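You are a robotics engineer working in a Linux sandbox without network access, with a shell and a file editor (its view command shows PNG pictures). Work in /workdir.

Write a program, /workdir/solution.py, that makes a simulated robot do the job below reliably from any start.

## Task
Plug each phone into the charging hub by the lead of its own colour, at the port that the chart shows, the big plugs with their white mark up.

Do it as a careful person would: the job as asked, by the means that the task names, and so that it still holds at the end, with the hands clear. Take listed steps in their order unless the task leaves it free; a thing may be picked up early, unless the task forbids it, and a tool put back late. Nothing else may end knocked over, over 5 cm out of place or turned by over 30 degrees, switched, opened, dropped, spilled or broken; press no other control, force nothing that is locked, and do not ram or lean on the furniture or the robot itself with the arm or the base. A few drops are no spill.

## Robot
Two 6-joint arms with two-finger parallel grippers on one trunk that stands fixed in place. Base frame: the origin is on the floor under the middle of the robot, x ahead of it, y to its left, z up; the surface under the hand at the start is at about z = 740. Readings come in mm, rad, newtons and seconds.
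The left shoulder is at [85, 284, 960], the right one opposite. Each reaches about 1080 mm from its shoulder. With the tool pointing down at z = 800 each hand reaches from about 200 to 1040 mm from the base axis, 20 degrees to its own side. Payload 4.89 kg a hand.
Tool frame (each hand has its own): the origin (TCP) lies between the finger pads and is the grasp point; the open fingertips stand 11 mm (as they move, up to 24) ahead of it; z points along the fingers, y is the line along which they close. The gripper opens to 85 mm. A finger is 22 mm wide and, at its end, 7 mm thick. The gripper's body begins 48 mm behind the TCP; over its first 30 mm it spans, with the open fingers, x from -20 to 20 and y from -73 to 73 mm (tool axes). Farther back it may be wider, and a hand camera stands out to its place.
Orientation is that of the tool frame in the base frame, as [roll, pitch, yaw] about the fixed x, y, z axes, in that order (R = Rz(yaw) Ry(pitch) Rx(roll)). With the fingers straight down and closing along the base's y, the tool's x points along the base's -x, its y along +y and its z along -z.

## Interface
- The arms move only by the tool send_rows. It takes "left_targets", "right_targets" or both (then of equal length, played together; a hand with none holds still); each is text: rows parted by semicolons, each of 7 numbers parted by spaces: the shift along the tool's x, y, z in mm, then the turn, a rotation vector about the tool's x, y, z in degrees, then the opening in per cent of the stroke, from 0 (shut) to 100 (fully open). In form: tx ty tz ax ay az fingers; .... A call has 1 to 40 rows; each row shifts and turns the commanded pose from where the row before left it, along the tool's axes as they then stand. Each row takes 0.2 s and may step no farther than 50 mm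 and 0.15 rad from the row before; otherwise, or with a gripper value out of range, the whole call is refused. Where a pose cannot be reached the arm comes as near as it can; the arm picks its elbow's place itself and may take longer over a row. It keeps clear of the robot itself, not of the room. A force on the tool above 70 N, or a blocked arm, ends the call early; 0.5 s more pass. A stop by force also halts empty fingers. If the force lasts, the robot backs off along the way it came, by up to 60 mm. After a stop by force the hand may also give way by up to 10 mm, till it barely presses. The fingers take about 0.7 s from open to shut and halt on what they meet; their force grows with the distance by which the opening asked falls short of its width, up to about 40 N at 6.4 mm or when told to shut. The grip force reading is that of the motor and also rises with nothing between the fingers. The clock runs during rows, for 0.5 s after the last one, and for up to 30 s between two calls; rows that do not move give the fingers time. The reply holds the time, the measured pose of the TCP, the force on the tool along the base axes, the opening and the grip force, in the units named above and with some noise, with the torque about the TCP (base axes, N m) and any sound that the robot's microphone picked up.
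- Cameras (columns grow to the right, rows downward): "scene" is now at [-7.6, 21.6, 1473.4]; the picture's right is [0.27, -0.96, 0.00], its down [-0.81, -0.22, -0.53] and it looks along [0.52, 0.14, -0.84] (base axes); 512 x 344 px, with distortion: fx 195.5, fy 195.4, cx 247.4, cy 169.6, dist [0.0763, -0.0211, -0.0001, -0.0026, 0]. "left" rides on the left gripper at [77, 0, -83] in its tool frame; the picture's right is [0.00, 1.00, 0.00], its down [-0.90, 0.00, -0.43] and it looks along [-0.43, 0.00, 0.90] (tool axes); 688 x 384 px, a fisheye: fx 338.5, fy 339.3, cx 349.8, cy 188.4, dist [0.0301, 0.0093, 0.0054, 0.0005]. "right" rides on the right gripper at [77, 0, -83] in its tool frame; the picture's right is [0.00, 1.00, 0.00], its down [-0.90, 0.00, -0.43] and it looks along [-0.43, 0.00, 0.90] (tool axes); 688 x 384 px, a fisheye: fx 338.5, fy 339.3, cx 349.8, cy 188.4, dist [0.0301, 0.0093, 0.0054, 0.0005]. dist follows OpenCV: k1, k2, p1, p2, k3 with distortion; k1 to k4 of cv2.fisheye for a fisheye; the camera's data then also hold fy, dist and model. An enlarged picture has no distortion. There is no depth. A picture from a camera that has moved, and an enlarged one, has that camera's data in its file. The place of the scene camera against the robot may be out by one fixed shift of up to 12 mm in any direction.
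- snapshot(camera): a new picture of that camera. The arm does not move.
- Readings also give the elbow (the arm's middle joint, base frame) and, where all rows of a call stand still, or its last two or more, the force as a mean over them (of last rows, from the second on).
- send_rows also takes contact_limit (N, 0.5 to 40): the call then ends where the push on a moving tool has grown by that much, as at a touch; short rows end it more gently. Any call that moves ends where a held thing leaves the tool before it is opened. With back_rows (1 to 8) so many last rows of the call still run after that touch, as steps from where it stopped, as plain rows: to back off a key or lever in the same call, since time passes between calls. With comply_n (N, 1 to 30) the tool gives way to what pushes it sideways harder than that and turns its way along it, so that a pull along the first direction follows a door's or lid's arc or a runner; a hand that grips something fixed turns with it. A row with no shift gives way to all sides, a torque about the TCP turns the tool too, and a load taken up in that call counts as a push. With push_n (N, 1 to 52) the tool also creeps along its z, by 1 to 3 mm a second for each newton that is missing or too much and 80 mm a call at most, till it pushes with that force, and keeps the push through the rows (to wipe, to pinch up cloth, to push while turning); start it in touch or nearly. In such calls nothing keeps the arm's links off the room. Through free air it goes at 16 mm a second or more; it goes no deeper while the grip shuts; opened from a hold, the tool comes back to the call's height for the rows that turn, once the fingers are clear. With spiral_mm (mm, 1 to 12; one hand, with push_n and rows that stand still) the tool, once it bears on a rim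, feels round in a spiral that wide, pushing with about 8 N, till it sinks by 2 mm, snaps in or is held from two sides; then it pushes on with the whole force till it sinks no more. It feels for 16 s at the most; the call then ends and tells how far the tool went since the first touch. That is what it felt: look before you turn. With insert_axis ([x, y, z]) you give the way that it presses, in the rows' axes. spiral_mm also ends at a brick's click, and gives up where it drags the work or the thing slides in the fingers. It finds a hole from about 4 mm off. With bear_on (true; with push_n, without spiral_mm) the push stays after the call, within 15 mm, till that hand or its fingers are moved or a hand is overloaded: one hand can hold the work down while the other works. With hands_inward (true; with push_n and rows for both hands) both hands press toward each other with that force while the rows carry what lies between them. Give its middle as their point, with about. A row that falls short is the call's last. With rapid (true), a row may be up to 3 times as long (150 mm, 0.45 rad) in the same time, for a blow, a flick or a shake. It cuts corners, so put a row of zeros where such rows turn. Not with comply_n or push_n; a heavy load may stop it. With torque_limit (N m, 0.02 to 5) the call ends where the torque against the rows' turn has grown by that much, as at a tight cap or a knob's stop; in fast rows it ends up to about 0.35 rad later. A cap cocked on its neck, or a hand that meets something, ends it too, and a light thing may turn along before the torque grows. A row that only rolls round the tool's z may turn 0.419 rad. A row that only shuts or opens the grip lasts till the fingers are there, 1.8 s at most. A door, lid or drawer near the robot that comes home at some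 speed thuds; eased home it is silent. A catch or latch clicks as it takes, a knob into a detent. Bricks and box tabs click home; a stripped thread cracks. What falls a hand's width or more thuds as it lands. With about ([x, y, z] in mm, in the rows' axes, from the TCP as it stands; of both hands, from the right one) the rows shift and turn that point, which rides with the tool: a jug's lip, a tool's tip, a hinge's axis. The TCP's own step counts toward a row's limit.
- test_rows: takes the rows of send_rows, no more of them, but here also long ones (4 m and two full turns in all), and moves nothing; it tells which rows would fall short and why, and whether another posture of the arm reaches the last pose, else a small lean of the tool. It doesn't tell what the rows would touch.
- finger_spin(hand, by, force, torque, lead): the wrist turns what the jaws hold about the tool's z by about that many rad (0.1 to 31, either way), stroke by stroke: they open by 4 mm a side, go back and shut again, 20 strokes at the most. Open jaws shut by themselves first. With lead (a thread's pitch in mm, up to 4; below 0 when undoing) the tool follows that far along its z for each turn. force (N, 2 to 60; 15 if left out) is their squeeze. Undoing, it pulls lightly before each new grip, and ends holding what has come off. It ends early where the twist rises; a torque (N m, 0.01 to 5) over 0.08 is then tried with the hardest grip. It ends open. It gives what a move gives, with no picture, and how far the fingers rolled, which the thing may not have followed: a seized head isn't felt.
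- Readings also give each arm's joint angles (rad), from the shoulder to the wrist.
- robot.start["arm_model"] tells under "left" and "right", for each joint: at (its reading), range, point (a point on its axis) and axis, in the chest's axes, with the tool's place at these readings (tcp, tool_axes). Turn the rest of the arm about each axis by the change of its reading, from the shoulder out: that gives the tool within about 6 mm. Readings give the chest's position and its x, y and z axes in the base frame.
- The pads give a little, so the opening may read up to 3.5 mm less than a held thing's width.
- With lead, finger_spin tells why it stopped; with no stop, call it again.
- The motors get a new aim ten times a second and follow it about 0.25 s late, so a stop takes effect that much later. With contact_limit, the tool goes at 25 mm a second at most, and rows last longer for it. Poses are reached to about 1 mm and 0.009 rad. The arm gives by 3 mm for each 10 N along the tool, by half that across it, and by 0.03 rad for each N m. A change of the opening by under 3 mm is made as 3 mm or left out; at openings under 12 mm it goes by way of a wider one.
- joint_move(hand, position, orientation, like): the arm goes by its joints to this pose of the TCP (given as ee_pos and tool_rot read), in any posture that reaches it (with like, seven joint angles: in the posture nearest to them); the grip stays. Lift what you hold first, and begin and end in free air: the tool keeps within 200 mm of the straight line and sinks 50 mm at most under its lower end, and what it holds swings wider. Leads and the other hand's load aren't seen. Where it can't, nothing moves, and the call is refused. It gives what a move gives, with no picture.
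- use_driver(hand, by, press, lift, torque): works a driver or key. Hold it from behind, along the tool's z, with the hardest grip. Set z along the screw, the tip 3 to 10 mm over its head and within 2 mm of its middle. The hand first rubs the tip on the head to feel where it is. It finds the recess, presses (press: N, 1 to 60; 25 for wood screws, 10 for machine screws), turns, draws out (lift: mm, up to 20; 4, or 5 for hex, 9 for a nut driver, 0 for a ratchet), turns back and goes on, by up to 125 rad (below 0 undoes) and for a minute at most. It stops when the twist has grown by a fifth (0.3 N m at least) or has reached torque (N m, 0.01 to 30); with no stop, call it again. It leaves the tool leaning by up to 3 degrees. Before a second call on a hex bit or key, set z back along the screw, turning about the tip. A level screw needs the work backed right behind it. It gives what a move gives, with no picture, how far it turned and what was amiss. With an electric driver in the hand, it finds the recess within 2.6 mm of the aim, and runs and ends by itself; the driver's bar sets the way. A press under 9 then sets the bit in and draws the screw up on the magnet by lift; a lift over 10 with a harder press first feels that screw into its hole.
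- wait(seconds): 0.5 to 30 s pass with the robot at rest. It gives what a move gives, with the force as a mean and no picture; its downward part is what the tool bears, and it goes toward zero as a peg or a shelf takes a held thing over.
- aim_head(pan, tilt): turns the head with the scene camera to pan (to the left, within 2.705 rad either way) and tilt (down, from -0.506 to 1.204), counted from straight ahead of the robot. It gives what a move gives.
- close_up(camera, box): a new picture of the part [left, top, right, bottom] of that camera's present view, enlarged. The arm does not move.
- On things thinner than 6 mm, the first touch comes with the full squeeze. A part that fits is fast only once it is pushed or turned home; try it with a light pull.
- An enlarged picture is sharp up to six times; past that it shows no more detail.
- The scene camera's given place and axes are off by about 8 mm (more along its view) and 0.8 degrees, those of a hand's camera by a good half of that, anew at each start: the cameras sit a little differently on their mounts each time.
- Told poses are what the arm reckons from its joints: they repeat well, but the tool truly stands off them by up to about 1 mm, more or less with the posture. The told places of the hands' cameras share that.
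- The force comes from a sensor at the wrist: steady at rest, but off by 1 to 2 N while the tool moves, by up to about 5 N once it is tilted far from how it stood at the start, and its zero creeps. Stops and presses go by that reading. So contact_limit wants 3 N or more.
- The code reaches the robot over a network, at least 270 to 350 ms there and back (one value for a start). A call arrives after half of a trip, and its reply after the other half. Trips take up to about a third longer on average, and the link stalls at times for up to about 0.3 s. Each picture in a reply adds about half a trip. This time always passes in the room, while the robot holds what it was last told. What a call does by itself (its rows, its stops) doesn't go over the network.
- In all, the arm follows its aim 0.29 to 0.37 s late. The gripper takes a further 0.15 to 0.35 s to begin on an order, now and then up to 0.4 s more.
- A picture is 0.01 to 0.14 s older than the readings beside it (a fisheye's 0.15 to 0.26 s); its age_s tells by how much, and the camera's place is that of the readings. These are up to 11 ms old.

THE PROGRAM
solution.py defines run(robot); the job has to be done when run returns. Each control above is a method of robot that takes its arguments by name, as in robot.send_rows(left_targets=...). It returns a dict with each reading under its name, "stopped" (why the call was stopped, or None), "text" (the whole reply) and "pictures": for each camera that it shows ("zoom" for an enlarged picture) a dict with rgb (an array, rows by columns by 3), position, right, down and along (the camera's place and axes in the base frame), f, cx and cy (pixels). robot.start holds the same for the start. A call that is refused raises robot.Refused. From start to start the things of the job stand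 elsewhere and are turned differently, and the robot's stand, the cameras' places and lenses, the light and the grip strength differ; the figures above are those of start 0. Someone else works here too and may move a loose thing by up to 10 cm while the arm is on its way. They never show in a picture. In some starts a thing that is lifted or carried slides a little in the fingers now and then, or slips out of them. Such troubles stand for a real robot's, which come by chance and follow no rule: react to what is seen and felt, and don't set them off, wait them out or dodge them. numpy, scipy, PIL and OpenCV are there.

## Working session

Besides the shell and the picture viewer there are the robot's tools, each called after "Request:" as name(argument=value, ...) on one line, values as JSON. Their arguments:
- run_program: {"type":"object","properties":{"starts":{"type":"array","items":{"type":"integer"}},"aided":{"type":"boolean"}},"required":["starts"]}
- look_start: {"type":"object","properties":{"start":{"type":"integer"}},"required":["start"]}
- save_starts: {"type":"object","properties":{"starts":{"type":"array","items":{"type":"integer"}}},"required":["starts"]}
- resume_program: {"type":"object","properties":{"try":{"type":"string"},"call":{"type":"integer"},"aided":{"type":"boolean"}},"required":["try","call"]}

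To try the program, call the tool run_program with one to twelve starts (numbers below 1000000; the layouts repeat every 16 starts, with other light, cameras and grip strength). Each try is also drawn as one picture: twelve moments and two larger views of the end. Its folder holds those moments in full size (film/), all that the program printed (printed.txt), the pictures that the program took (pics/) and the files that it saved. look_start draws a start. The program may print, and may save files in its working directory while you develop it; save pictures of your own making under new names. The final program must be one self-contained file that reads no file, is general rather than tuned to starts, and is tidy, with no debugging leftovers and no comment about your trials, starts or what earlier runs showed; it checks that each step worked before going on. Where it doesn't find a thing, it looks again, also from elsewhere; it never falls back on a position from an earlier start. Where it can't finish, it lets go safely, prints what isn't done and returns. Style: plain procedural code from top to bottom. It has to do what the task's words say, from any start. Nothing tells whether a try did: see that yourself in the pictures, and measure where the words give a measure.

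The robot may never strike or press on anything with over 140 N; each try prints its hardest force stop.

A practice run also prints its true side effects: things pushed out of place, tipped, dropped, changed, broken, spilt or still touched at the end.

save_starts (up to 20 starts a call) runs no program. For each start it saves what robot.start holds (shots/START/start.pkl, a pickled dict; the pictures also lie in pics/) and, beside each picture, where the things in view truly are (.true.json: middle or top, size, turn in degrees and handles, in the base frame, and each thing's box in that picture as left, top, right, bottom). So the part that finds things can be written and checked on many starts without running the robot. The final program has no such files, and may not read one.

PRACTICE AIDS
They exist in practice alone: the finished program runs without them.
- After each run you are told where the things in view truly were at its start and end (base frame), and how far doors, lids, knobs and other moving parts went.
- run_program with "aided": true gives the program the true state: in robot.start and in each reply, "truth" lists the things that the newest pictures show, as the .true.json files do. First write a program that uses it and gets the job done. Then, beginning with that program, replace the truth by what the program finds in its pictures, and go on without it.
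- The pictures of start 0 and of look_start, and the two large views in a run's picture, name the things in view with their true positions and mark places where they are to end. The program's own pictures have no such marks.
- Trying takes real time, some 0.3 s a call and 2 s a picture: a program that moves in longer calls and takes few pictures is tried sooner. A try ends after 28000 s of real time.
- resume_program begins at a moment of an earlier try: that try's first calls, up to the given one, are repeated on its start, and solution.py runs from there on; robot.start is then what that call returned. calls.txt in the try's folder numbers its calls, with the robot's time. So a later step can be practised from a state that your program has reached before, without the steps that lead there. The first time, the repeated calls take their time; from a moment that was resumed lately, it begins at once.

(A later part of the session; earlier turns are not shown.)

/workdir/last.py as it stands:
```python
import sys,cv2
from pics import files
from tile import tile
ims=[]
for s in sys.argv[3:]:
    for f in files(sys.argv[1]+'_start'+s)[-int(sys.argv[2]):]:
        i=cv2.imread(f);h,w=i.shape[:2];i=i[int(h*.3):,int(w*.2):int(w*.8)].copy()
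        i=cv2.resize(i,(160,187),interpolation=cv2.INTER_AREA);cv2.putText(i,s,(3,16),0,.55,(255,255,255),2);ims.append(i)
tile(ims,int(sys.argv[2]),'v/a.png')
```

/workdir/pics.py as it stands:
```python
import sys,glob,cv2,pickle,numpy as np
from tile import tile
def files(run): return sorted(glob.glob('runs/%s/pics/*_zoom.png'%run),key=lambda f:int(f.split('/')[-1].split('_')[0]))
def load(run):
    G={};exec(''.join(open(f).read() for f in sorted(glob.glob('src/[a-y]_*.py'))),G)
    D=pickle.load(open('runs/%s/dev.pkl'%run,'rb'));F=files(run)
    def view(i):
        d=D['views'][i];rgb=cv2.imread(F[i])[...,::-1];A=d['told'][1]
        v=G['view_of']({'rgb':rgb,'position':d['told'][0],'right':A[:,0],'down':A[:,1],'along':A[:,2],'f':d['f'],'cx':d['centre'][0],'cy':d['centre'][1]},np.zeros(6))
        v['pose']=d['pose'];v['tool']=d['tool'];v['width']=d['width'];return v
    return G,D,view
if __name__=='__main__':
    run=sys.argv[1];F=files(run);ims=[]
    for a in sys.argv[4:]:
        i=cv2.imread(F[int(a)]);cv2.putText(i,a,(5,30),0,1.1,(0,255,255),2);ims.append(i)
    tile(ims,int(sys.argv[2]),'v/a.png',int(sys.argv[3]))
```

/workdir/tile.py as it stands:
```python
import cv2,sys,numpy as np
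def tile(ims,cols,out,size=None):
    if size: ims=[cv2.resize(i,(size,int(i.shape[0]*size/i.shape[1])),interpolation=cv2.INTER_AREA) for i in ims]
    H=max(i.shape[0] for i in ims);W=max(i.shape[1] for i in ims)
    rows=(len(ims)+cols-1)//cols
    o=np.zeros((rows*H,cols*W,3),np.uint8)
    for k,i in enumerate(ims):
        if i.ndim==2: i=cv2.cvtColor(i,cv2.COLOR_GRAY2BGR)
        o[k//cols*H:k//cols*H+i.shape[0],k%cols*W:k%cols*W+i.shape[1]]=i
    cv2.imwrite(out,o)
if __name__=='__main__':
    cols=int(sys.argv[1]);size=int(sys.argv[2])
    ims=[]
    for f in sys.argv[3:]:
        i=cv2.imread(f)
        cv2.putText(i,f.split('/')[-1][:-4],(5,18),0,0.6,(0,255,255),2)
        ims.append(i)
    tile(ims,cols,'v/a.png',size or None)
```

View /workdir/v/a.png

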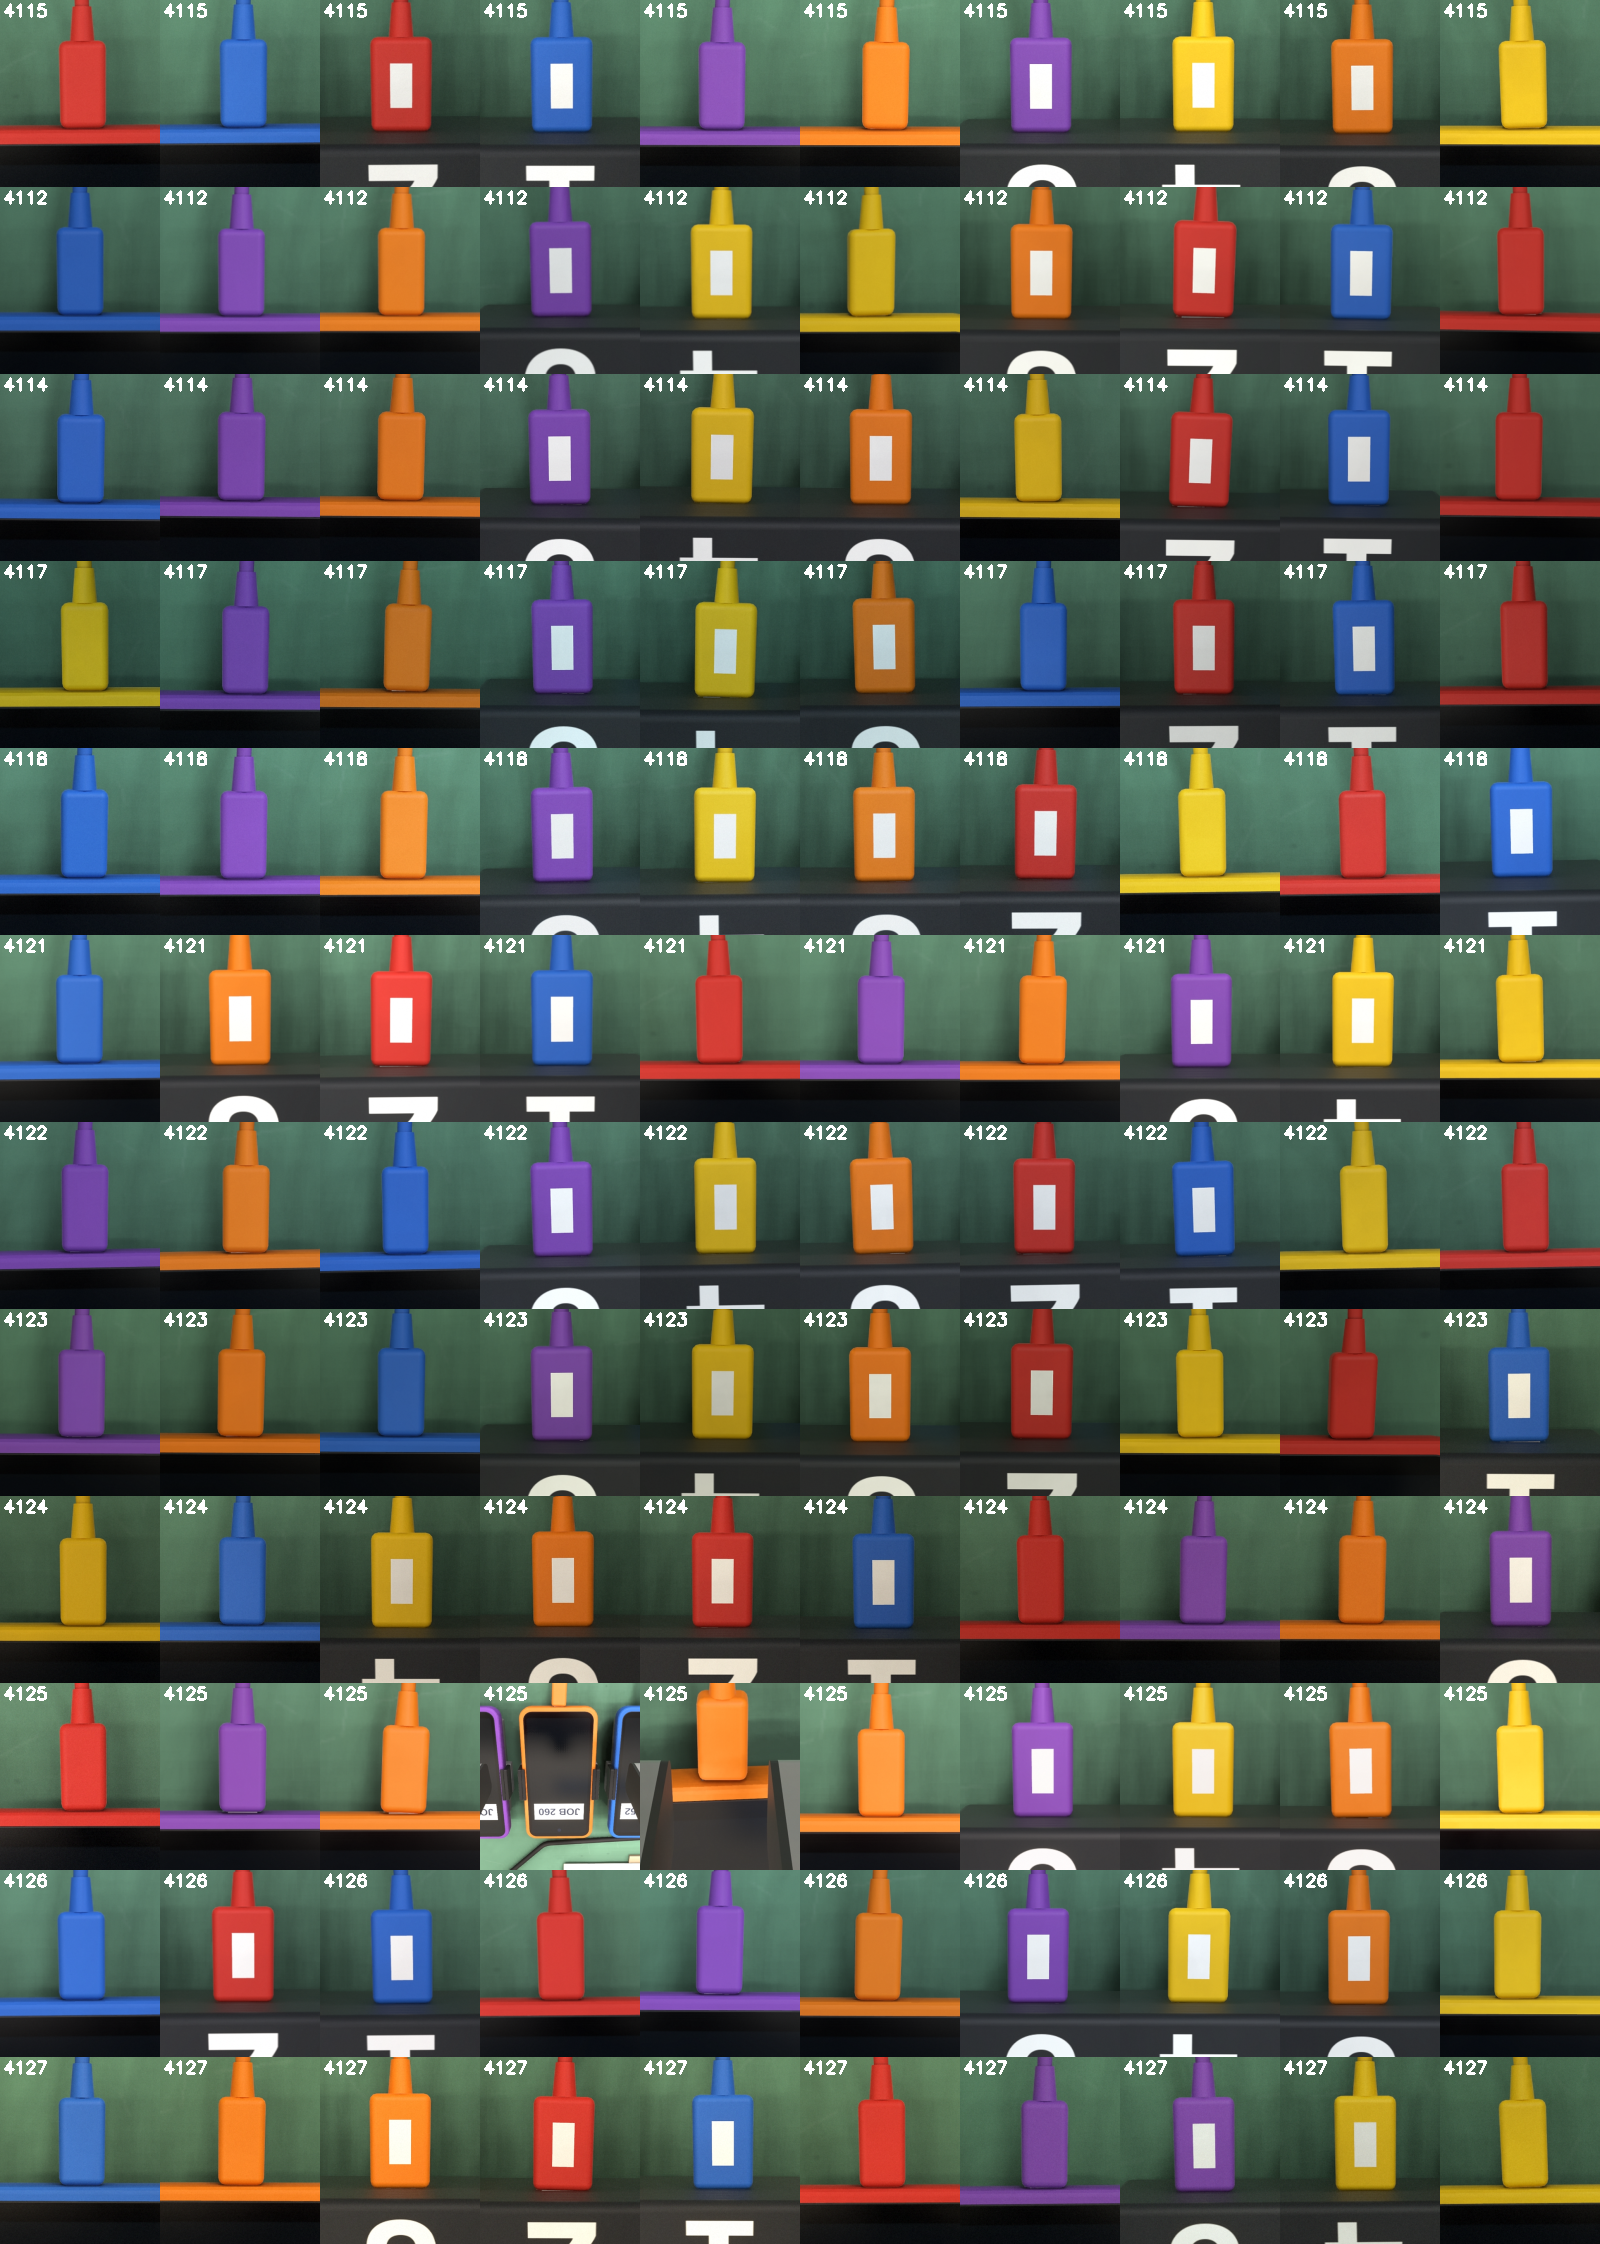

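View /workdir/runs/051_start4125/film.png

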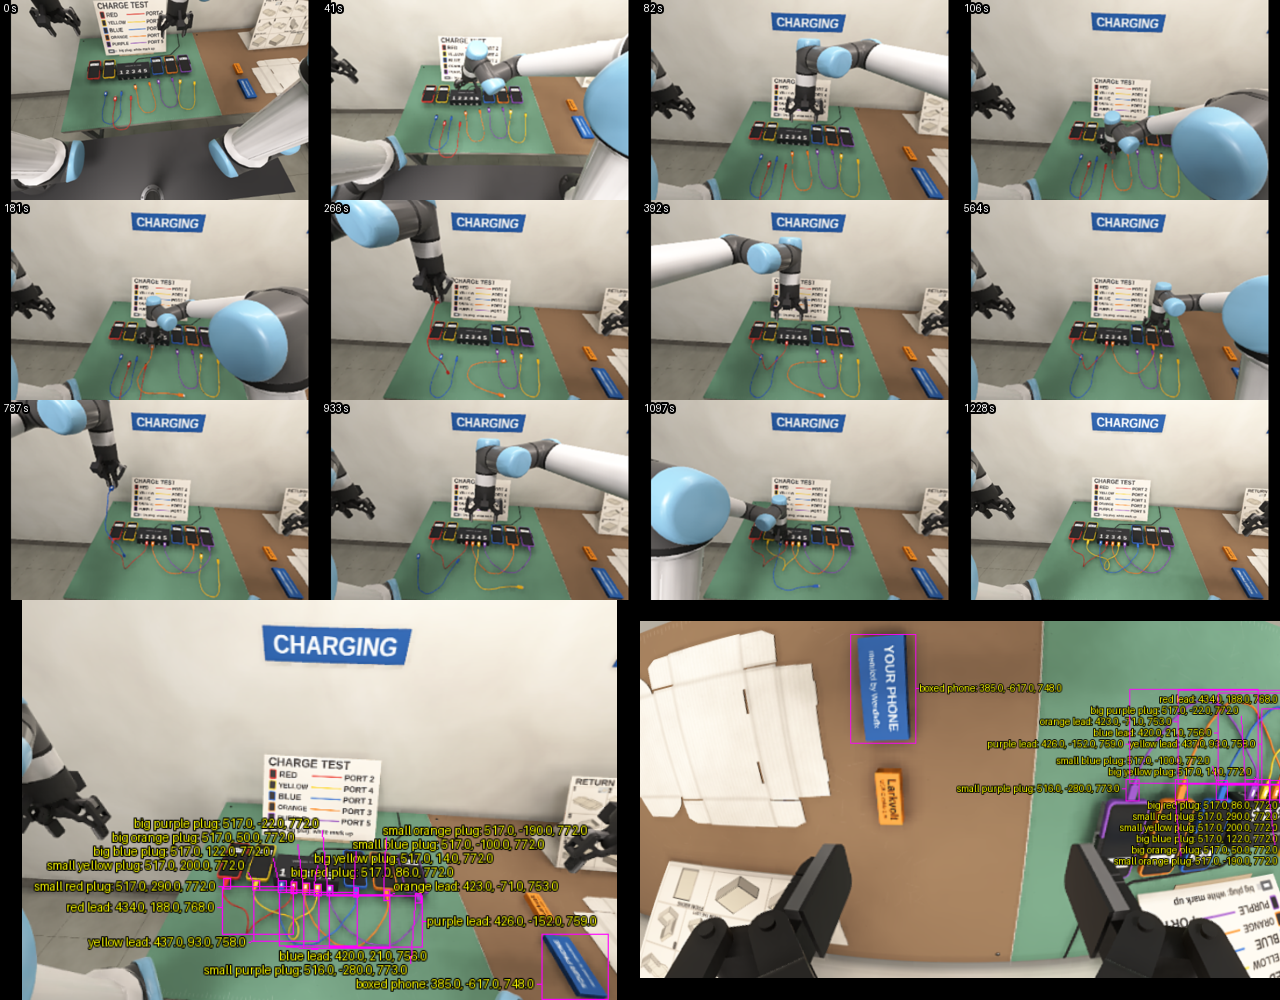

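Request:
run_program(starts=[8192,8193,8195,8196,8197,8199,8200,8202,8203,8204,8205,8207])

```text
start 8192: the program ran to its end; ended at 1190 s after 507 calls; force stops 0; side effects: none; picture: runs/052_start8192/film.png
truly, at the start (base frame, mm): red lead middle [412.0, 190.0, 744.0]; big red plug middle [515.0, 245.0, 745.0], turned -83.0 degrees; small red plug middle [528.0, 160.0, 745.0], turned -84.0 degrees; yellow lead middle [488.0, -110.0, 742.0]; big yellow plug middle [607.0, -95.0, 744.0], turned -105.0 degrees; small yellow plug middle [583.0, -182.0, 744.0], turned -105.0 degrees; blue lead middle [418.0, 316.0, 742.0]; big blue plug middle [494.0, 409.0, 744.0], turned -61.0 degrees; small blue plug middle [537.0, 330.0, 744.0], turned -61.0 degrees; orange lead middle [467.0, 189.0, 743.0]; big orange plug middle [584.0, 163.0, 744.0], turned -126.0 degrees; small orange plug middle [530.0, 89.0, 744.0], turned -123.0 degrees; purple lead middle [355.0, -21.0, 742.0]; big purple plug middle [442.0, 60.0, 744.0], turned -69.0 degrees; small purple plug middle [474.0, -24.0, 744.0], turned -69.0 degrees
truly, at the end (base frame, mm): red lead middle [527.0, 235.0, 771.0]; big red plug middle [617.0, 136.0, 773.0], turned -91.0 degrees; small red plug middle [617.0, 340.0, 772.0], turned -89.0 degrees; yellow lead middle [536.0, 151.0, 756.0]; big yellow plug middle [617.0, 64.0, 772.0], turned -90.0 degrees; small yellow plug middle [617.0, 250.0, 772.0], turned -88.0 degrees; blue lead middle [519.0, 63.0, 757.0]; big blue plug middle [617.0, 172.0, 772.0], turned -90.0 degrees; small blue plug middle [617.0, -50.0, 772.0], turned -90.0 degrees; orange lead middle [523.0, -17.0, 755.0]; big orange plug middle [617.0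, 100.0, 772.0], turned -90.0 degrees; small orange plug middle [617.0, -140.0, 772.0], turned -91.0 degrees; purple lead middle [526.0, -100.0, 755.0]; big purple plug middle [617.0, 28.0, 772.0], turned -90.0 degrees; small purple plug middle [617.0, -229.0, 772.0], turned -92.0 degrees; boxed phone middle [485.0, -567.0, 748.0], turned 0.0 degrees
Chart: red 2, orange 3, yellow 4, blue 1, purple 5
All ten plugs are in.

start 8193: the program ran to its end; ended at 1041 s after 428 calls; force stops 0; side effects: none; picture: runs/052_start8193/film.png
truly, at the start (base frame, mm): red lead middle [406.0, 54.0, 742.0]; big red plug middle [523.0, 75.0, 744.0], turned -102.0 degrees; small red plug middle [505.0, -13.0, 744.0], turned -102.0 degrees; yellow lead middle [342.0, -385.0, 742.0]; big yellow plug middle [453.0, -340.0, 744.0], turned -90.0 degrees; small yellow plug middle [453.0, -430.0, 744.0], turned -90.0 degrees; blue lead middle [325.0, 180.0, 742.0]; big blue plug middle [428.0, 240.0, 744.0], turned -82.0 degrees; small blue plug middle [440.0, 151.0, 744.0], turned -82.0 degrees; orange lead middle [382.0, -59.0, 742.0]; big orange plug middle [501.0, -59.0, 744.0], turned -112.0 degrees; small orange plug middle [467.0, -142.0, 744.0], turned -112.0 degrees; purple lead middle [394.0, -239.0, 742.0]; big purple plug middle [508.0, -201.0, 744.0], turned -94.0 degrees; small purple plug middle [501.0, -291.0, 744.0], turned -94.0 degrees; cable packet middle [585.0, -722.0, 750.0], turned -2.0 degrees
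truly, at the end (base frame, mm): red lead middle [475.0, 83.0, 769.0]; big red plug middle [567.0, -14.0, 772.0], turned -91.0 degrees; small red plug middle [567.0, 190.0, 772.0], turned -90.0 degrees; yellow lead middle [485.0, -1.0, 758.0]; big yellow plug middle [567.0, -85.0, 772.0], turned -91.0 degrees; small yellow plug middle [567.0, 100.0, 772.0], turned -90.0 degrees; blue lead middle [469.0, -87.0, 757.0]; big blue plug middle [567.0, 22.0, 772.0], turned -90.0 degrees; small blue plug middle [567.0, -200.0, 772.0], turned -90.0 degrees; orange lead middle [473.0, -170.0, 754.0]; big orange plug middle [567.0, -50.0, 772.0], turned -90.0 degrees; small orange plug middle [567.0, -290.0, 772.0], turned -91.0 degrees; purple lead middle [476.0, -250.0, 757.0]; big purple plug middle [567.0, -122.0, 772.0], turned -90.0 degrees; small purple plug middle [567.0, -380.0, 772.0], turned -90.0 degrees; boxed phone middle [435.0, -717.0, 748.0], turned 0.0 degrees
Chart: red 2, orange 3, yellow 4, blue 1, purple 5
All ten plugs are in.

start 8195: the program ran to its end; ended at 1113 s after 470 calls; force stops 0; side effects: none; picture: runs/052_start8195/film.png
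truly, at the start (base frame, mm): red lead middle [293.0, 137.0, 742.0]; big red plug middle [407.0, 172.0, 744.0], turned -95.0 degrees; small red plug middle [399.0, 82.0, 744.0], turned -95.0 degrees; yellow lead middle [293.0, -168.0, 744.0]; big yellow plug middle [411.0, -144.0, 744.0], turned -100.0 degrees; small yellow plug middle [394.0, -232.0, 744.0], turned -101.0 degrees; blue lead middle [383.0, 250.0, 742.0]; big blue plug middle [494.0, 295.0, 744.0], turned -90.0 degrees; small blue plug middle [493.0, 205.0, 744.0], turned -90.0 degrees; orange lead middle [345.0, 38.0, 742.0]; big orange plug middle [467.0, 61.0, 744.0], turned -107.0 degrees; small orange plug middle [440.0, -25.0, 744.0], turned -107.0 degrees; purple lead middle [354.0, -131.0, 742.0]; big purple plug middle [467.0, -91.0, 744.0], turned -93.0 degrees; small purple plug middle [462.0, -181.0, 744.0], turned -93.0 degrees
truly, at the end (base frame, mm): red lead middle [425.0, 188.0, 770.0]; big red plug middle [517.0, 86.0, 772.0], turned -90.0 degrees; small red plug middle [517.0, 290.0, 772.0], turned -90.0 degrees; yellow lead middle [436.0, 95.0, 756.0]; big yellow plug middle [517.0, 14.0, 772.0], turned -91.0 degrees; small yellow plug middle [517.0, 200.0, 772.0], turned -90.0 degrees; blue lead middle [418.0, 11.0, 756.0]; big blue plug middle [517.0, 122.0, 772.0], turned -90.0 degrees; small blue plug middle [517.0, -100.0, 772.0], turned -91.0 degrees; orange lead middle [423.0, -74.0, 755.0]; big orange plug middle [517.0, 50.0, 772.0], turned -90.0 degrees; small orange plug middle [517.0, -190.0, 772.0], turned -90.0 degrees; purple lead middle [426.0, -151.0, 757.0]; big purple plug middle [517.0, -22.0, 772.0], turned -90.0 degrees; small purple plug middle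 [517.0, -280.0, 772.0], turned -90.0 degrees; boxed phone middle [385.0, -617.0, 748.0], turned 0.0 degrees
Chart: red 2, orange 3, yellow 4, blue 1, purple 5
All ten plugs are in.

start 8196: the program ran to its end; ended at 989 s after 429 calls; force stops 0; side effects: none; picture: runs/052_start8196/film.png
truly, at the start (base frame, mm): red lead middle [334.0, 161.0, 742.0]; big red plug middle [452.0, 141.0, 744.0], turned -122.0 degrees; small red plug middle [404.0, 64.0, 744.0], turned -122.0 degrees; yellow lead middle [380.0, -276.0, 742.0]; big yellow plug middle [498.0, -295.0, 744.0], turned -121.0 degrees; small yellow plug middle [451.0, -372.0, 744.0], turned -121.0 degrees; blue lead middle [315.0, 306.0, 742.0]; big blue plug middle [433.0, 289.0, 744.0], turned -120.0 degrees; small blue plug middle [387.0, 211.0, 744.0], turned -120.0 degrees; orange lead middle [282.0, -33.0, 744.0]; big orange plug middle [427.0, -1.0, 744.0], turned -94.0 degrees; small orange plug middle [336.0, -142.0, 745.0], turned -120.0 degrees; purple lead middle [284.0, -126.0, 742.0]; big purple plug middle [371.0, -40.0, 744.0], turned -70.0 degrees; small purple plug middle [404.0, -135.0, 744.0], turned -70.0 degrees
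truly, at the end (base frame, mm): red lead middle [431.0, 144.0, 770.0]; big red plug middle [517.0, 37.0, 772.0], turned -92.0 degrees; small red plug middle [517.0, 240.0, 772.0], turned -90.0 degrees; yellow lead middle [437.0, 49.0, 759.0]; big yellow plug middle [517.0, -36.0, 772.0], turned -90.0 degrees; small yellow plug middle [517.0, 150.0, 772.0], turned -89.0 degrees; blue lead middle [419.0, -37.0, 757.0]; big blue plug middle [517.0, 72.0, 772.0], turned -90.0 degrees; small blue plug middle [517.0, -150.0, 772.0], turned -90.0 degrees; orange lead middle [423.0, -119.0, 754.0]; big orange plug middle [517.0, 0.0, 772.0], turned -90.0 degrees; small orange plug middle [517.0, -239.0, 772.0], turned -91.0 degrees; purple lead middle [426.0, -199.0, 757.0]; big purple plug middle [517.0, -72.0, 772.0], turned -90.0 degrees; small purple plug middle [517.0, -330.0, 772.0], turned -91.0 degrees; boxed phone middle [385.0, -667.0, 748.0], turned 0.0 degrees
Chart: red 2, orange 3, yellow 4, blue 1, purple 5
All ten plugs are in.

start 8197: the program ran to its end; ended at 1033 s after 450 calls; force stops 0; side effects: none; picture: runs/052_start8197/film.png
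truly, at the start (base frame, mm): red lead middle [315.0, 139.0, 742.0]; big red plug middle [421.0, 193.0, 744.0], turned -85.0 degrees; small red plug middle [429.0, 103.0, 744.0], turned -85.0 degrees; yellow lead middle [300.0, -300.0, 742.0]; big yellow plug middle [416.0, -270.0, 744.0], turned -98.0 degrees; small yellow plug middle [403.0, -360.0, 744.0], turned -98.0 degrees; blue lead middle [317.0, 269.0, 742.0]; big blue plug middle [424.0, 322.0, 744.0], turned -86.0 degrees; small blue plug middle [430.0, 232.0, 744.0], turned -86.0 degrees; orange lead middle [336.0, 36.0, 742.0]; big orange plug middle [454.0, 66.0, 744.0], turned -97.0 degrees; small orange plug middle [437.0, -23.0, 744.0], turned -95.0 degrees; purple lead middle [264.0, -37.0, 743.0]; big purple plug middle [377.0, -2.0, 745.0], turned -97.0 degrees; small purple plug middle [372.0, -94.0, 744.0], turned -96.0 degrees
truly, at the end (base frame, mm): red lead middle [427.0, 184.0, 770.0]; big red plug middle [517.0, 86.0, 772.0], turned -90.0 degrees; small red plug middle [517.0, 290.0, 772.0], turned -90.0 degrees; yellow lead middle [437.0, 102.0, 758.0]; big yellow plug middle [517.0, 14.0, 772.0], turned -90.0 degrees; small yellow plug middle [517.0, 200.0, 772.0], turned -89.0 degrees; blue lead middle [419.0, 13.0, 757.0]; big blue plug middle [517.0, 122.0, 772.0], turned -90.0 degrees; small blue plug middle [517.0, -100.0, 772.0], turned -90.0 degrees; orange lead middle [423.0, -71.0, 754.0]; big orange plug middle [517.0, 50.0, 772.0], turned -89.0 degrees; small orange plug middle [517.0, -190.0, 772.0], turned -91.0 degrees; purple lead middle [426.0, -150.0, 758.0]; big purple plug middle [517.0, -22.0, 772.0], turned -90.0 degrees; small purple plug middle [517.0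, -280.0, 772.0], turned -90.0 degrees; boxed phone middle [385.0, -617.0, 748.0], turned 0.0 degrees
Chart: red 2, orange 3, yellow 4, blue 1, purple 5
All ten plugs are in.

start 8199: the program ran to its end; ended at 973 s after 420 calls; force stops 0; side effects: none; picture: runs/052_start8199/film.png
truly, at the start (base frame, mm): red lead middle [354.0, 238.0, 742.0]; big red plug middle [472.0, 216.0, 744.0], turned -123.0 degrees; small red plug middle [423.0, 140.0, 744.0], turned -123.0 degrees; yellow lead middle [284.0, -120.0, 739.0]; big yellow plug middle [393.0, -70.0, 744.0], turned -88.0 degrees; small yellow plug middle [395.0, -164.0, 745.0], turned -88.0 degrees; blue lead middle [414.0, 294.0, 742.0]; big blue plug middle [497.0, 324.0, 744.0], turned -66.0 degrees; small blue plug middle [534.0, 242.0, 744.0], turned -66.0 degrees; orange lead middle [379.0, 91.0, 742.0]; big orange plug middle [502.0, 108.0, 744.0], turned -110.0 degrees; small orange plug middle [472.0, 23.0, 744.0], turned -110.0 degrees; purple lead middle [430.0, -178.0, 742.0]; big purple plug middle [529.0, -111.0, 744.0], turned -78.0 degrees; small purple plug middle [547.0, -199.0, 744.0], turned -78.0 degrees
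truly, at the end (base frame, mm): red lead middle [480.0, 246.0, 771.0]; big red plug middle [567.0, 136.0, 772.0], turned -91.0 degrees; small red plug middle [567.0, 340.0, 772.0], turned -90.0 degrees; yellow lead middle [477.0, 154.0, 771.0]; big yellow plug middle [567.0, 64.0, 772.0], turned -90.0 degrees; small yellow plug middle [567.0, 250.0, 772.0], turned -90.0 degrees; blue lead middle [475.0, 80.0, 756.0]; big blue plug middle [567.0, 172.0, 772.0], turned -90.0 degrees; small blue plug middle [567.0, -50.0, 772.0], turned -90.0 degrees; orange lead middle [472.0, -24.0, 755.0]; big orange plug middle [567.0, 100.0, 772.0], turned -90.0 degrees; small orange plug middle [567.0, -140.0, 772.0], turned -91.0 degrees; purple lead middle [476.0, -100.0, 755.0]; big purple plug middle [567.0, 28.0, 772.0], turned -89.0 degrees; small purple plug middle [567.0, -230.0, 772.0], turned -90.0 degrees; boxed phone middle [435.0, -567.0, 748.0], turned 0.0 degrees
Chart: red 2, orange 3, yellow 4, blue 1, purple 5
All ten plugs are in.

start 8200: the program ran to its end; ended at 1003 s after 427 calls; force stops 0; side effects: none; picture: runs/052_start8200/film.png
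truly, at the start (base frame, mm): red lead middle [301.0, 54.0, 745.0]; big red plug middle [411.0, 106.0, 744.0], turned -87.0 degrees; small red plug middle [412.0, 15.0, 745.0], turned -84.0 degrees; yellow lead middle [358.0, -292.0, 742.0]; big yellow plug middle [466.0, -240.0, 744.0], turned -86.0 degrees; small yellow plug middle [472.0, -330.0, 744.0], turned -86.0 degrees; blue lead middle [375.0, 307.0, 742.0]; big blue plug middle [493.0, 326.0, 744.0], turned -103.0 degrees; small blue plug middle [472.0, 238.0, 744.0], turned -103.0 degrees; orange lead middle [371.0, -20.0, 744.0]; big orange plug middle [480.0, 27.0, 744.0], turned -90.0 degrees; small orange plug middle [483.0, -63.0, 744.0], turned -90.0 degrees; purple lead middle [365.0, -41.0, 742.0]; big purple plug middle [498.0, -22.0, 744.0], turned -95.0 degrees; small purple plug middle [448.0, -104.0, 744.0], turned -100.0 degrees
truly, at the end (base frame, mm): red lead middle [430.0, 187.0, 770.0]; big red plug middle [517.0, 86.0, 772.0], turned -90.0 degrees; small red plug middle [517.0, 290.0, 772.0], turned -89.0 degrees; yellow lead middle [436.0, 102.0, 758.0]; big yellow plug middle [517.0, 14.0, 772.0], turned -91.0 degrees; small yellow plug middle [517.0, 200.0, 772.0], turned -89.0 degrees; blue lead middle [419.0, 13.0, 757.0]; big blue plug middle [517.0, 122.0, 772.0], turned -90.0 degrees; small blue plug middle [517.0, -100.0, 772.0], turned -90.0 degrees; orange lead middle [422.0, -69.0, 754.0]; big orange plug middle [517.0, 50.0, 772.0], turned -89.0 degrees; small orange plug middle [517.0, -190.0, 772.0], turned -91.0 degrees; purple lead middle [426.0, -150.0, 757.0]; big purple plug middle [517.0, -22.0, 772.0], turned -90.0 degrees; small purple plug middle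 [517.0, -280.0, 772.0], turned -90.0 degrees; boxed phone middle [385.0, -617.0, 748.0], turned 0.0 degrees
Chart: red 2, orange 3, yellow 4, blue 1, purple 5
All ten plugs are in.

start 8202: the program ran to its end; ended at 1012 s after 427 calls; force stops 0; side effects: none; picture: runs/052_start8202/film.png
truly, at the start (base frame, mm): red lead middle [298.0, 113.0, 744.0]; big red plug middle [420.0, 100.0, 745.0], turned -119.0 degrees; small red plug middle [365.0, 12.0, 745.0], turned -121.0 degrees; yellow lead middle [260.0, -218.0, 742.0]; big yellow plug middle [380.0, -213.0, 744.0], turned -110.0 degrees; small yellow plug middle [349.0, -298.0, 744.0], turned -110.0 degrees; blue lead middle [351.0, 182.0, 743.0]; big blue plug middle [411.0, 285.0, 744.0], turned -52.0 degrees; small blue plug middle [466.0, 214.0, 744.0], turned -52.0 degrees; orange lead middle [353.0, 6.0, 742.0]; big orange plug middle [465.0, 47.0, 744.0], turned -92.0 degrees; small orange plug middle [462.0, -43.0, 744.0], turned -92.0 degrees; purple lead middle [282.0, -113.0, 742.0]; big purple plug middle [391.0, -63.0, 744.0], turned -87.0 degrees; small purple plug middle [395.0, -153.0, 744.0], turned -87.0 degrees
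truly, at the end (base frame, mm): red lead middle [420.0, 175.0, 767.0]; big red plug middle [517.0, 86.0, 772.0], turned -90.0 degrees; small red plug middle [517.0, 290.0, 772.0], turned -90.0 degrees; yellow lead middle [433.0, 109.0, 768.0]; big yellow plug middle [517.0, 14.0, 772.0], turned -90.0 degrees; small yellow plug middle [517.0, 200.0, 772.0], turned -89.0 degrees; blue lead middle [419.0, 11.0, 754.0]; big blue plug middle [517.0, 122.0, 772.0], turned -90.0 degrees; small blue plug middle [517.0, -100.0, 772.0], turned -91.0 degrees; orange lead middle [422.0, -68.0, 758.0]; big orange plug middle [517.0, 50.0, 772.0], turned -90.0 degrees; small orange plug middle [517.0, -190.0, 772.0], turned -91.0 degrees; purple lead middle [426.0, -150.0, 755.0]; big purple plug middle [517.0, -22.0, 772.0], turned -90.0 degrees; small purple plug middle [517.0, -280.0, 772.0], turned -91.0 degrees; boxed phone middle [385.0, -617.0, 748.0], turned 0.0 degrees
Chart: red 2, orange 3, yellow 4, blue 1, purple 5
All ten plugs are in.

start 8203: the program ran to its end; ended at 1117 s after 500 calls; force stops 0; side effects: none; picture: runs/052_start8203/film.png
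truly, at the start (base frame, mm): red lead middle [279.0, 133.0, 742.0]; big red plug middle [398.0, 150.0, 744.0], turned -104.0 degrees; small red plug middle [376.0, 63.0, 744.0], turned -104.0 degrees; yellow lead middle [376.0, -228.0, 742.0]; big yellow plug middle [480.0, -169.0, 744.0], turned -83.0 degrees; small yellow plug middle [491.0, -258.0, 744.0], turned -83.0 degrees; blue lead middle [304.0, 315.0, 742.0]; big blue plug middle [392.0, 395.0, 744.0], turned -70.0 degrees; small blue plug middle [423.0, 311.0, 744.0], turned -70.0 degrees; orange lead middle [367.0, -28.0, 742.0]; big orange plug middle [482.0, 4.0, 744.0], turned -96.0 degrees; small orange plug middle [472.0, -85.0, 744.0], turned -96.0 degrees; purple lead middle [292.0, -61.0, 743.0]; big purple plug middle [411.0, -57.0, 744.0], turned -110.0 degrees; small purple plug middle [380.0, -141.0, 744.0], turned -110.0 degrees
truly, at the end (base frame, mm): red lead middle [425.0, 232.0, 769.0]; big red plug middle [517.0, 136.0, 772.0], turned -91.0 degrees; small red plug middle [517.0, 340.0, 772.0], turned -89.0 degrees; yellow lead middle [424.0, 150.0, 769.0]; big yellow plug middle [517.0, 64.0, 772.0], turned -91.0 degrees; small yellow plug middle [517.0, 250.0, 772.0], turned -89.0 degrees; blue lead middle [419.0, 62.0, 755.0]; big blue plug middle [517.0, 172.0, 772.0], turned -90.0 degrees; small blue plug middle [517.0, -50.0, 772.0], turned -90.0 degrees; orange lead middle [422.0, -20.0, 755.0]; big orange plug middle [517.0, 100.0, 772.0], turned -89.0 degrees; small orange plug middle [517.0, -140.0, 772.0], turned -91.0 degrees; purple lead middle [427.0, -100.0, 756.0]; big purple plug middle [517.0, 28.0, 772.0], turned -89.0 degrees; small purple plug middle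 [517.0, -230.0, 772.0], turned -90.0 degrees; boxed phone middle [385.0, -567.0, 748.0], turned 0.0 degrees
Chart: red 2, orange 3, yellow 4, blue 1, purple 5
All ten plugs are in.

start 8204: the program ran to its end; ended at 1083 s after 457 calls; force stops 0; side effects: none; picture: runs/052_start8204/film.png
truly, at the start (base frame, mm): red lead middle [426.0, 220.0, 743.0]; big red plug middle [548.0, 224.0, 744.0], turned -115.0 degrees; small red plug middle [510.0, 143.0, 744.0], turned -115.0 degrees; yellow lead middle [346.0, -105.0, 742.0]; big yellow plug middle [465.0, -97.0, 744.0], turned -108.0 degrees; small yellow plug middle [436.0, -182.0, 744.0], turned -108.0 degrees; blue lead middle [341.0, 221.0, 742.0]; big blue plug middle [440.0, 288.0, 744.0], turned -78.0 degrees; small blue plug middle [458.0, 200.0, 744.0], turned -78.0 degrees; orange lead middle [400.0, 47.0, 742.0]; big orange plug middle [513.0, 83.0, 744.0], turned -95.0 degrees; small orange plug middle [506.0, -7.0, 744.0], turned -95.0 degrees; purple lead middle [401.0, 32.0, 742.0]; big purple plug middle [520.0, 37.0, 744.0], turned -109.0 degrees; small purple plug middle [490.0, -48.0, 744.0], turned -110.0 degrees
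truly, at the end (base frame, mm): red lead middle [475.0, 231.0, 772.0]; big red plug middle [567.0, 136.0, 772.0], turned -91.0 degrees; small red plug middle [567.0, 339.0, 772.0], turned -89.0 degrees; yellow lead middle [488.0, 148.0, 758.0]; big yellow plug middle [567.0, 64.0, 772.0], turned -91.0 degrees; small yellow plug middle [567.0, 250.0, 772.0], turned -90.0 degrees; blue lead middle [469.0, 65.0, 757.0]; big blue plug middle [567.0, 172.0, 772.0], turned -90.0 degrees; small blue plug middle [567.0, -50.0, 772.0], turned -90.0 degrees; orange lead middle [472.0, -18.0, 756.0]; big orange plug middle [567.0, 100.0, 772.0], turned -90.0 degrees; small orange plug middle [567.0, -140.0, 772.0], turned -90.0 degrees; purple lead middle [476.0, -102.0, 756.0]; big purple plug middle [567.0, 28.0, 772.0], turned -90.0 degrees; small purple plug middle [567.0, -230.0, 772.0], turned -90.0 degrees; boxed phone middle [435.0, -567.0, 748.0], turned 0.0 degrees
Chart: red 2, orange 3, yellow 4, blue 1, purple 5
All ten plugs are in.

start 8205: the program ran to its end; ended at 1165 s after 500 calls; force stops 0; side effects: none; picture: runs/052_start8205/film.png
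truly, at the start (base frame, mm): red lead middle [284.0, 128.0, 744.0]; big red plug middle [397.0, 167.0, 744.0], turned -93.0 degrees; small red plug middle [392.0, 77.0, 744.0], turned -93.0 degrees; yellow lead middle [361.0, -250.0, 742.0]; big yellow plug middle [480.0, -233.0, 744.0], turned -103.0 degrees; small yellow plug middle [458.0, -320.0, 744.0], turned -104.0 degrees; blue lead middle [323.0, 185.0, 742.0]; big blue plug middle [437.0, 222.0, 744.0], turned -94.0 degrees; small blue plug middle [430.0, 132.0, 744.0], turned -94.0 degrees; orange lead middle [365.0, -13.0, 742.0]; big orange plug middle [468.0, 48.0, 744.0], turned -81.0 degrees; small orange plug middle [481.0, -41.0, 744.0], turned -81.0 degrees; purple lead middle [385.0, -148.0, 742.0]; big purple plug middle [493.0, -98.0, 744.0], turned -86.0 degrees; small purple plug middle [498.0, -188.0, 744.0], turned -87.0 degrees
truly, at the end (base frame, mm): red lead middle [435.0, 191.0, 769.0]; big red plug middle [517.0, 86.0, 772.0], turned -90.0 degrees; small red plug middle [517.0, 290.0, 772.0], turned -89.0 degrees; yellow lead middle [436.0, 99.0, 757.0]; big yellow plug middle [517.0, 14.0, 772.0], turned -90.0 degrees; small yellow plug middle [517.0, 200.0, 772.0], turned -89.0 degrees; blue lead middle [419.0, 13.0, 756.0]; big blue plug middle [517.0, 122.0, 772.0], turned -90.0 degrees; small blue plug middle [517.0, -100.0, 772.0], turned -90.0 degrees; orange lead middle [423.0, -70.0, 753.0]; big orange plug middle [517.0, 50.0, 772.0], turned -90.0 degrees; small orange plug middle [517.0, -190.0, 772.0], turned -90.0 degrees; purple lead middle [426.0, -152.0, 758.0]; big purple plug middle [517.0, -22.0, 772.0], turned -90.0 degrees; small purple plug middle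 [517.0, -279.0, 772.0], turned -91.0 degrees; boxed phone middle [385.0, -617.0, 748.0], turned 0.0 degrees
Chart: red 2, orange 3, yellow 4, blue 1, purple 5
All ten plugs are in.

start 8207: the program ran to its end; ended at 1109 s after 494 calls; force stops 0; side effects: none; picture: runs/052_start8207/film.png
truly, at the start (base frame, mm): red lead middle [285.0, 12.0, 742.0]; big red plug middle [378.0, 88.0, 744.0], turned -73.0 degrees; small red plug middle [404.0, 2.0, 744.0], turned -73.0 degrees; yellow lead middle [390.0, -308.0, 742.0]; big yellow plug middle [481.0, -230.0, 744.0], turned -71.0 degrees; small yellow plug middle [509.0, -315.0, 744.0], turned -71.0 degrees; blue lead middle [364.0, 234.0, 742.0]; big blue plug middle [432.0, 332.0, 744.0], turned -57.0 degrees; small blue plug middle [481.0, 256.0, 744.0], turned -57.0 degrees; orange lead middle [337.0, 122.0, 744.0]; big orange plug middle [449.0, 165.0, 744.0], turned -93.0 degrees; small orange plug middle [444.0, 75.0, 744.0], turned -93.0 degrees; purple lead middle [386.0, -97.0, 742.0]; big purple plug middle [503.0, -71.0, 744.0], turned -100.0 degrees; small purple plug middle [487.0, -160.0, 744.0], turned -100.0 degrees
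truly, at the end (base frame, mm): red lead middle [432.0, 196.0, 769.0]; big red plug middle [517.0, 86.0, 772.0], turned -90.0 degrees; small red plug middle [517.0, 290.0, 772.0], turned -90.0 degrees; yellow lead middle [436.0, 101.0, 758.0]; big yellow plug middle [517.0, 14.0, 772.0], turned -91.0 degrees; small yellow plug middle [517.0, 200.0, 772.0], turned -89.0 degrees; blue lead middle [419.0, 13.0, 757.0]; big blue plug middle [517.0, 122.0, 772.0], turned -90.0 degrees; small blue plug middle [517.0, -100.0, 772.0], turned -90.0 degrees; orange lead middle [422.0, -71.0, 754.0]; big orange plug middle [517.0, 50.0, 772.0], turned -90.0 degrees; small orange plug middle [517.0, -189.0, 772.0], turned -91.0 degrees; purple lead middle [426.0, -150.0, 757.0]; big purple plug middle [517.0, -22.0, 772.0], turned -90.0 degrees; small purple plug middle [517.0, -280.0, 772.0], turned -90.0 degrees; boxed phone middle [385.0, -617.0, 748.0], turned 0.0 degrees
Chart: red 2, orange 3, yellow 4, blue 1, purple 5
The purple lead has slipped.
All ten plugs are in.
```

```bash
cd /workdir; md5sum solution.py final_b.py; python3 chk.py | grep -v "unused local\|shadows"; grep -n "open(\|pickle\|truth\|import os\|time.sleep" solution.py; grep -il "slipped\|no longer\|Stopped\|Not plugged" runs/05[12]_start*/printed.txt; python3 last.py 052 10 8192 8193 8195 8196 8197 8199 8200 8202 8203 8204 8205 8207; ls runs/052_start8207; head -5 runs/052_start8207/calls.txt | cut -c1-200; grep -n -i "left the tool\|thud\|pop" runs/05[12]_start*/calls.txt | cut -c1-220 | head
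```

```text
fae2f72faaea43788cf2fd8fa3ed2ffb  solution.py
fae2f72faaea43788cf2fd8fa3ed2ffb  final_b.py
unused globals {'run'}
job keys missing set() unused set()
max line 120
runs/052_start8207/printed.txt
calls.txt
film
film.png
pics
printed.txt
solution.py
1 3.0 s send_rows
2 6.2 s send_rows
3 7.6 s aim_head
4 8.0 s close_up
5 12.5 s send_rows
```

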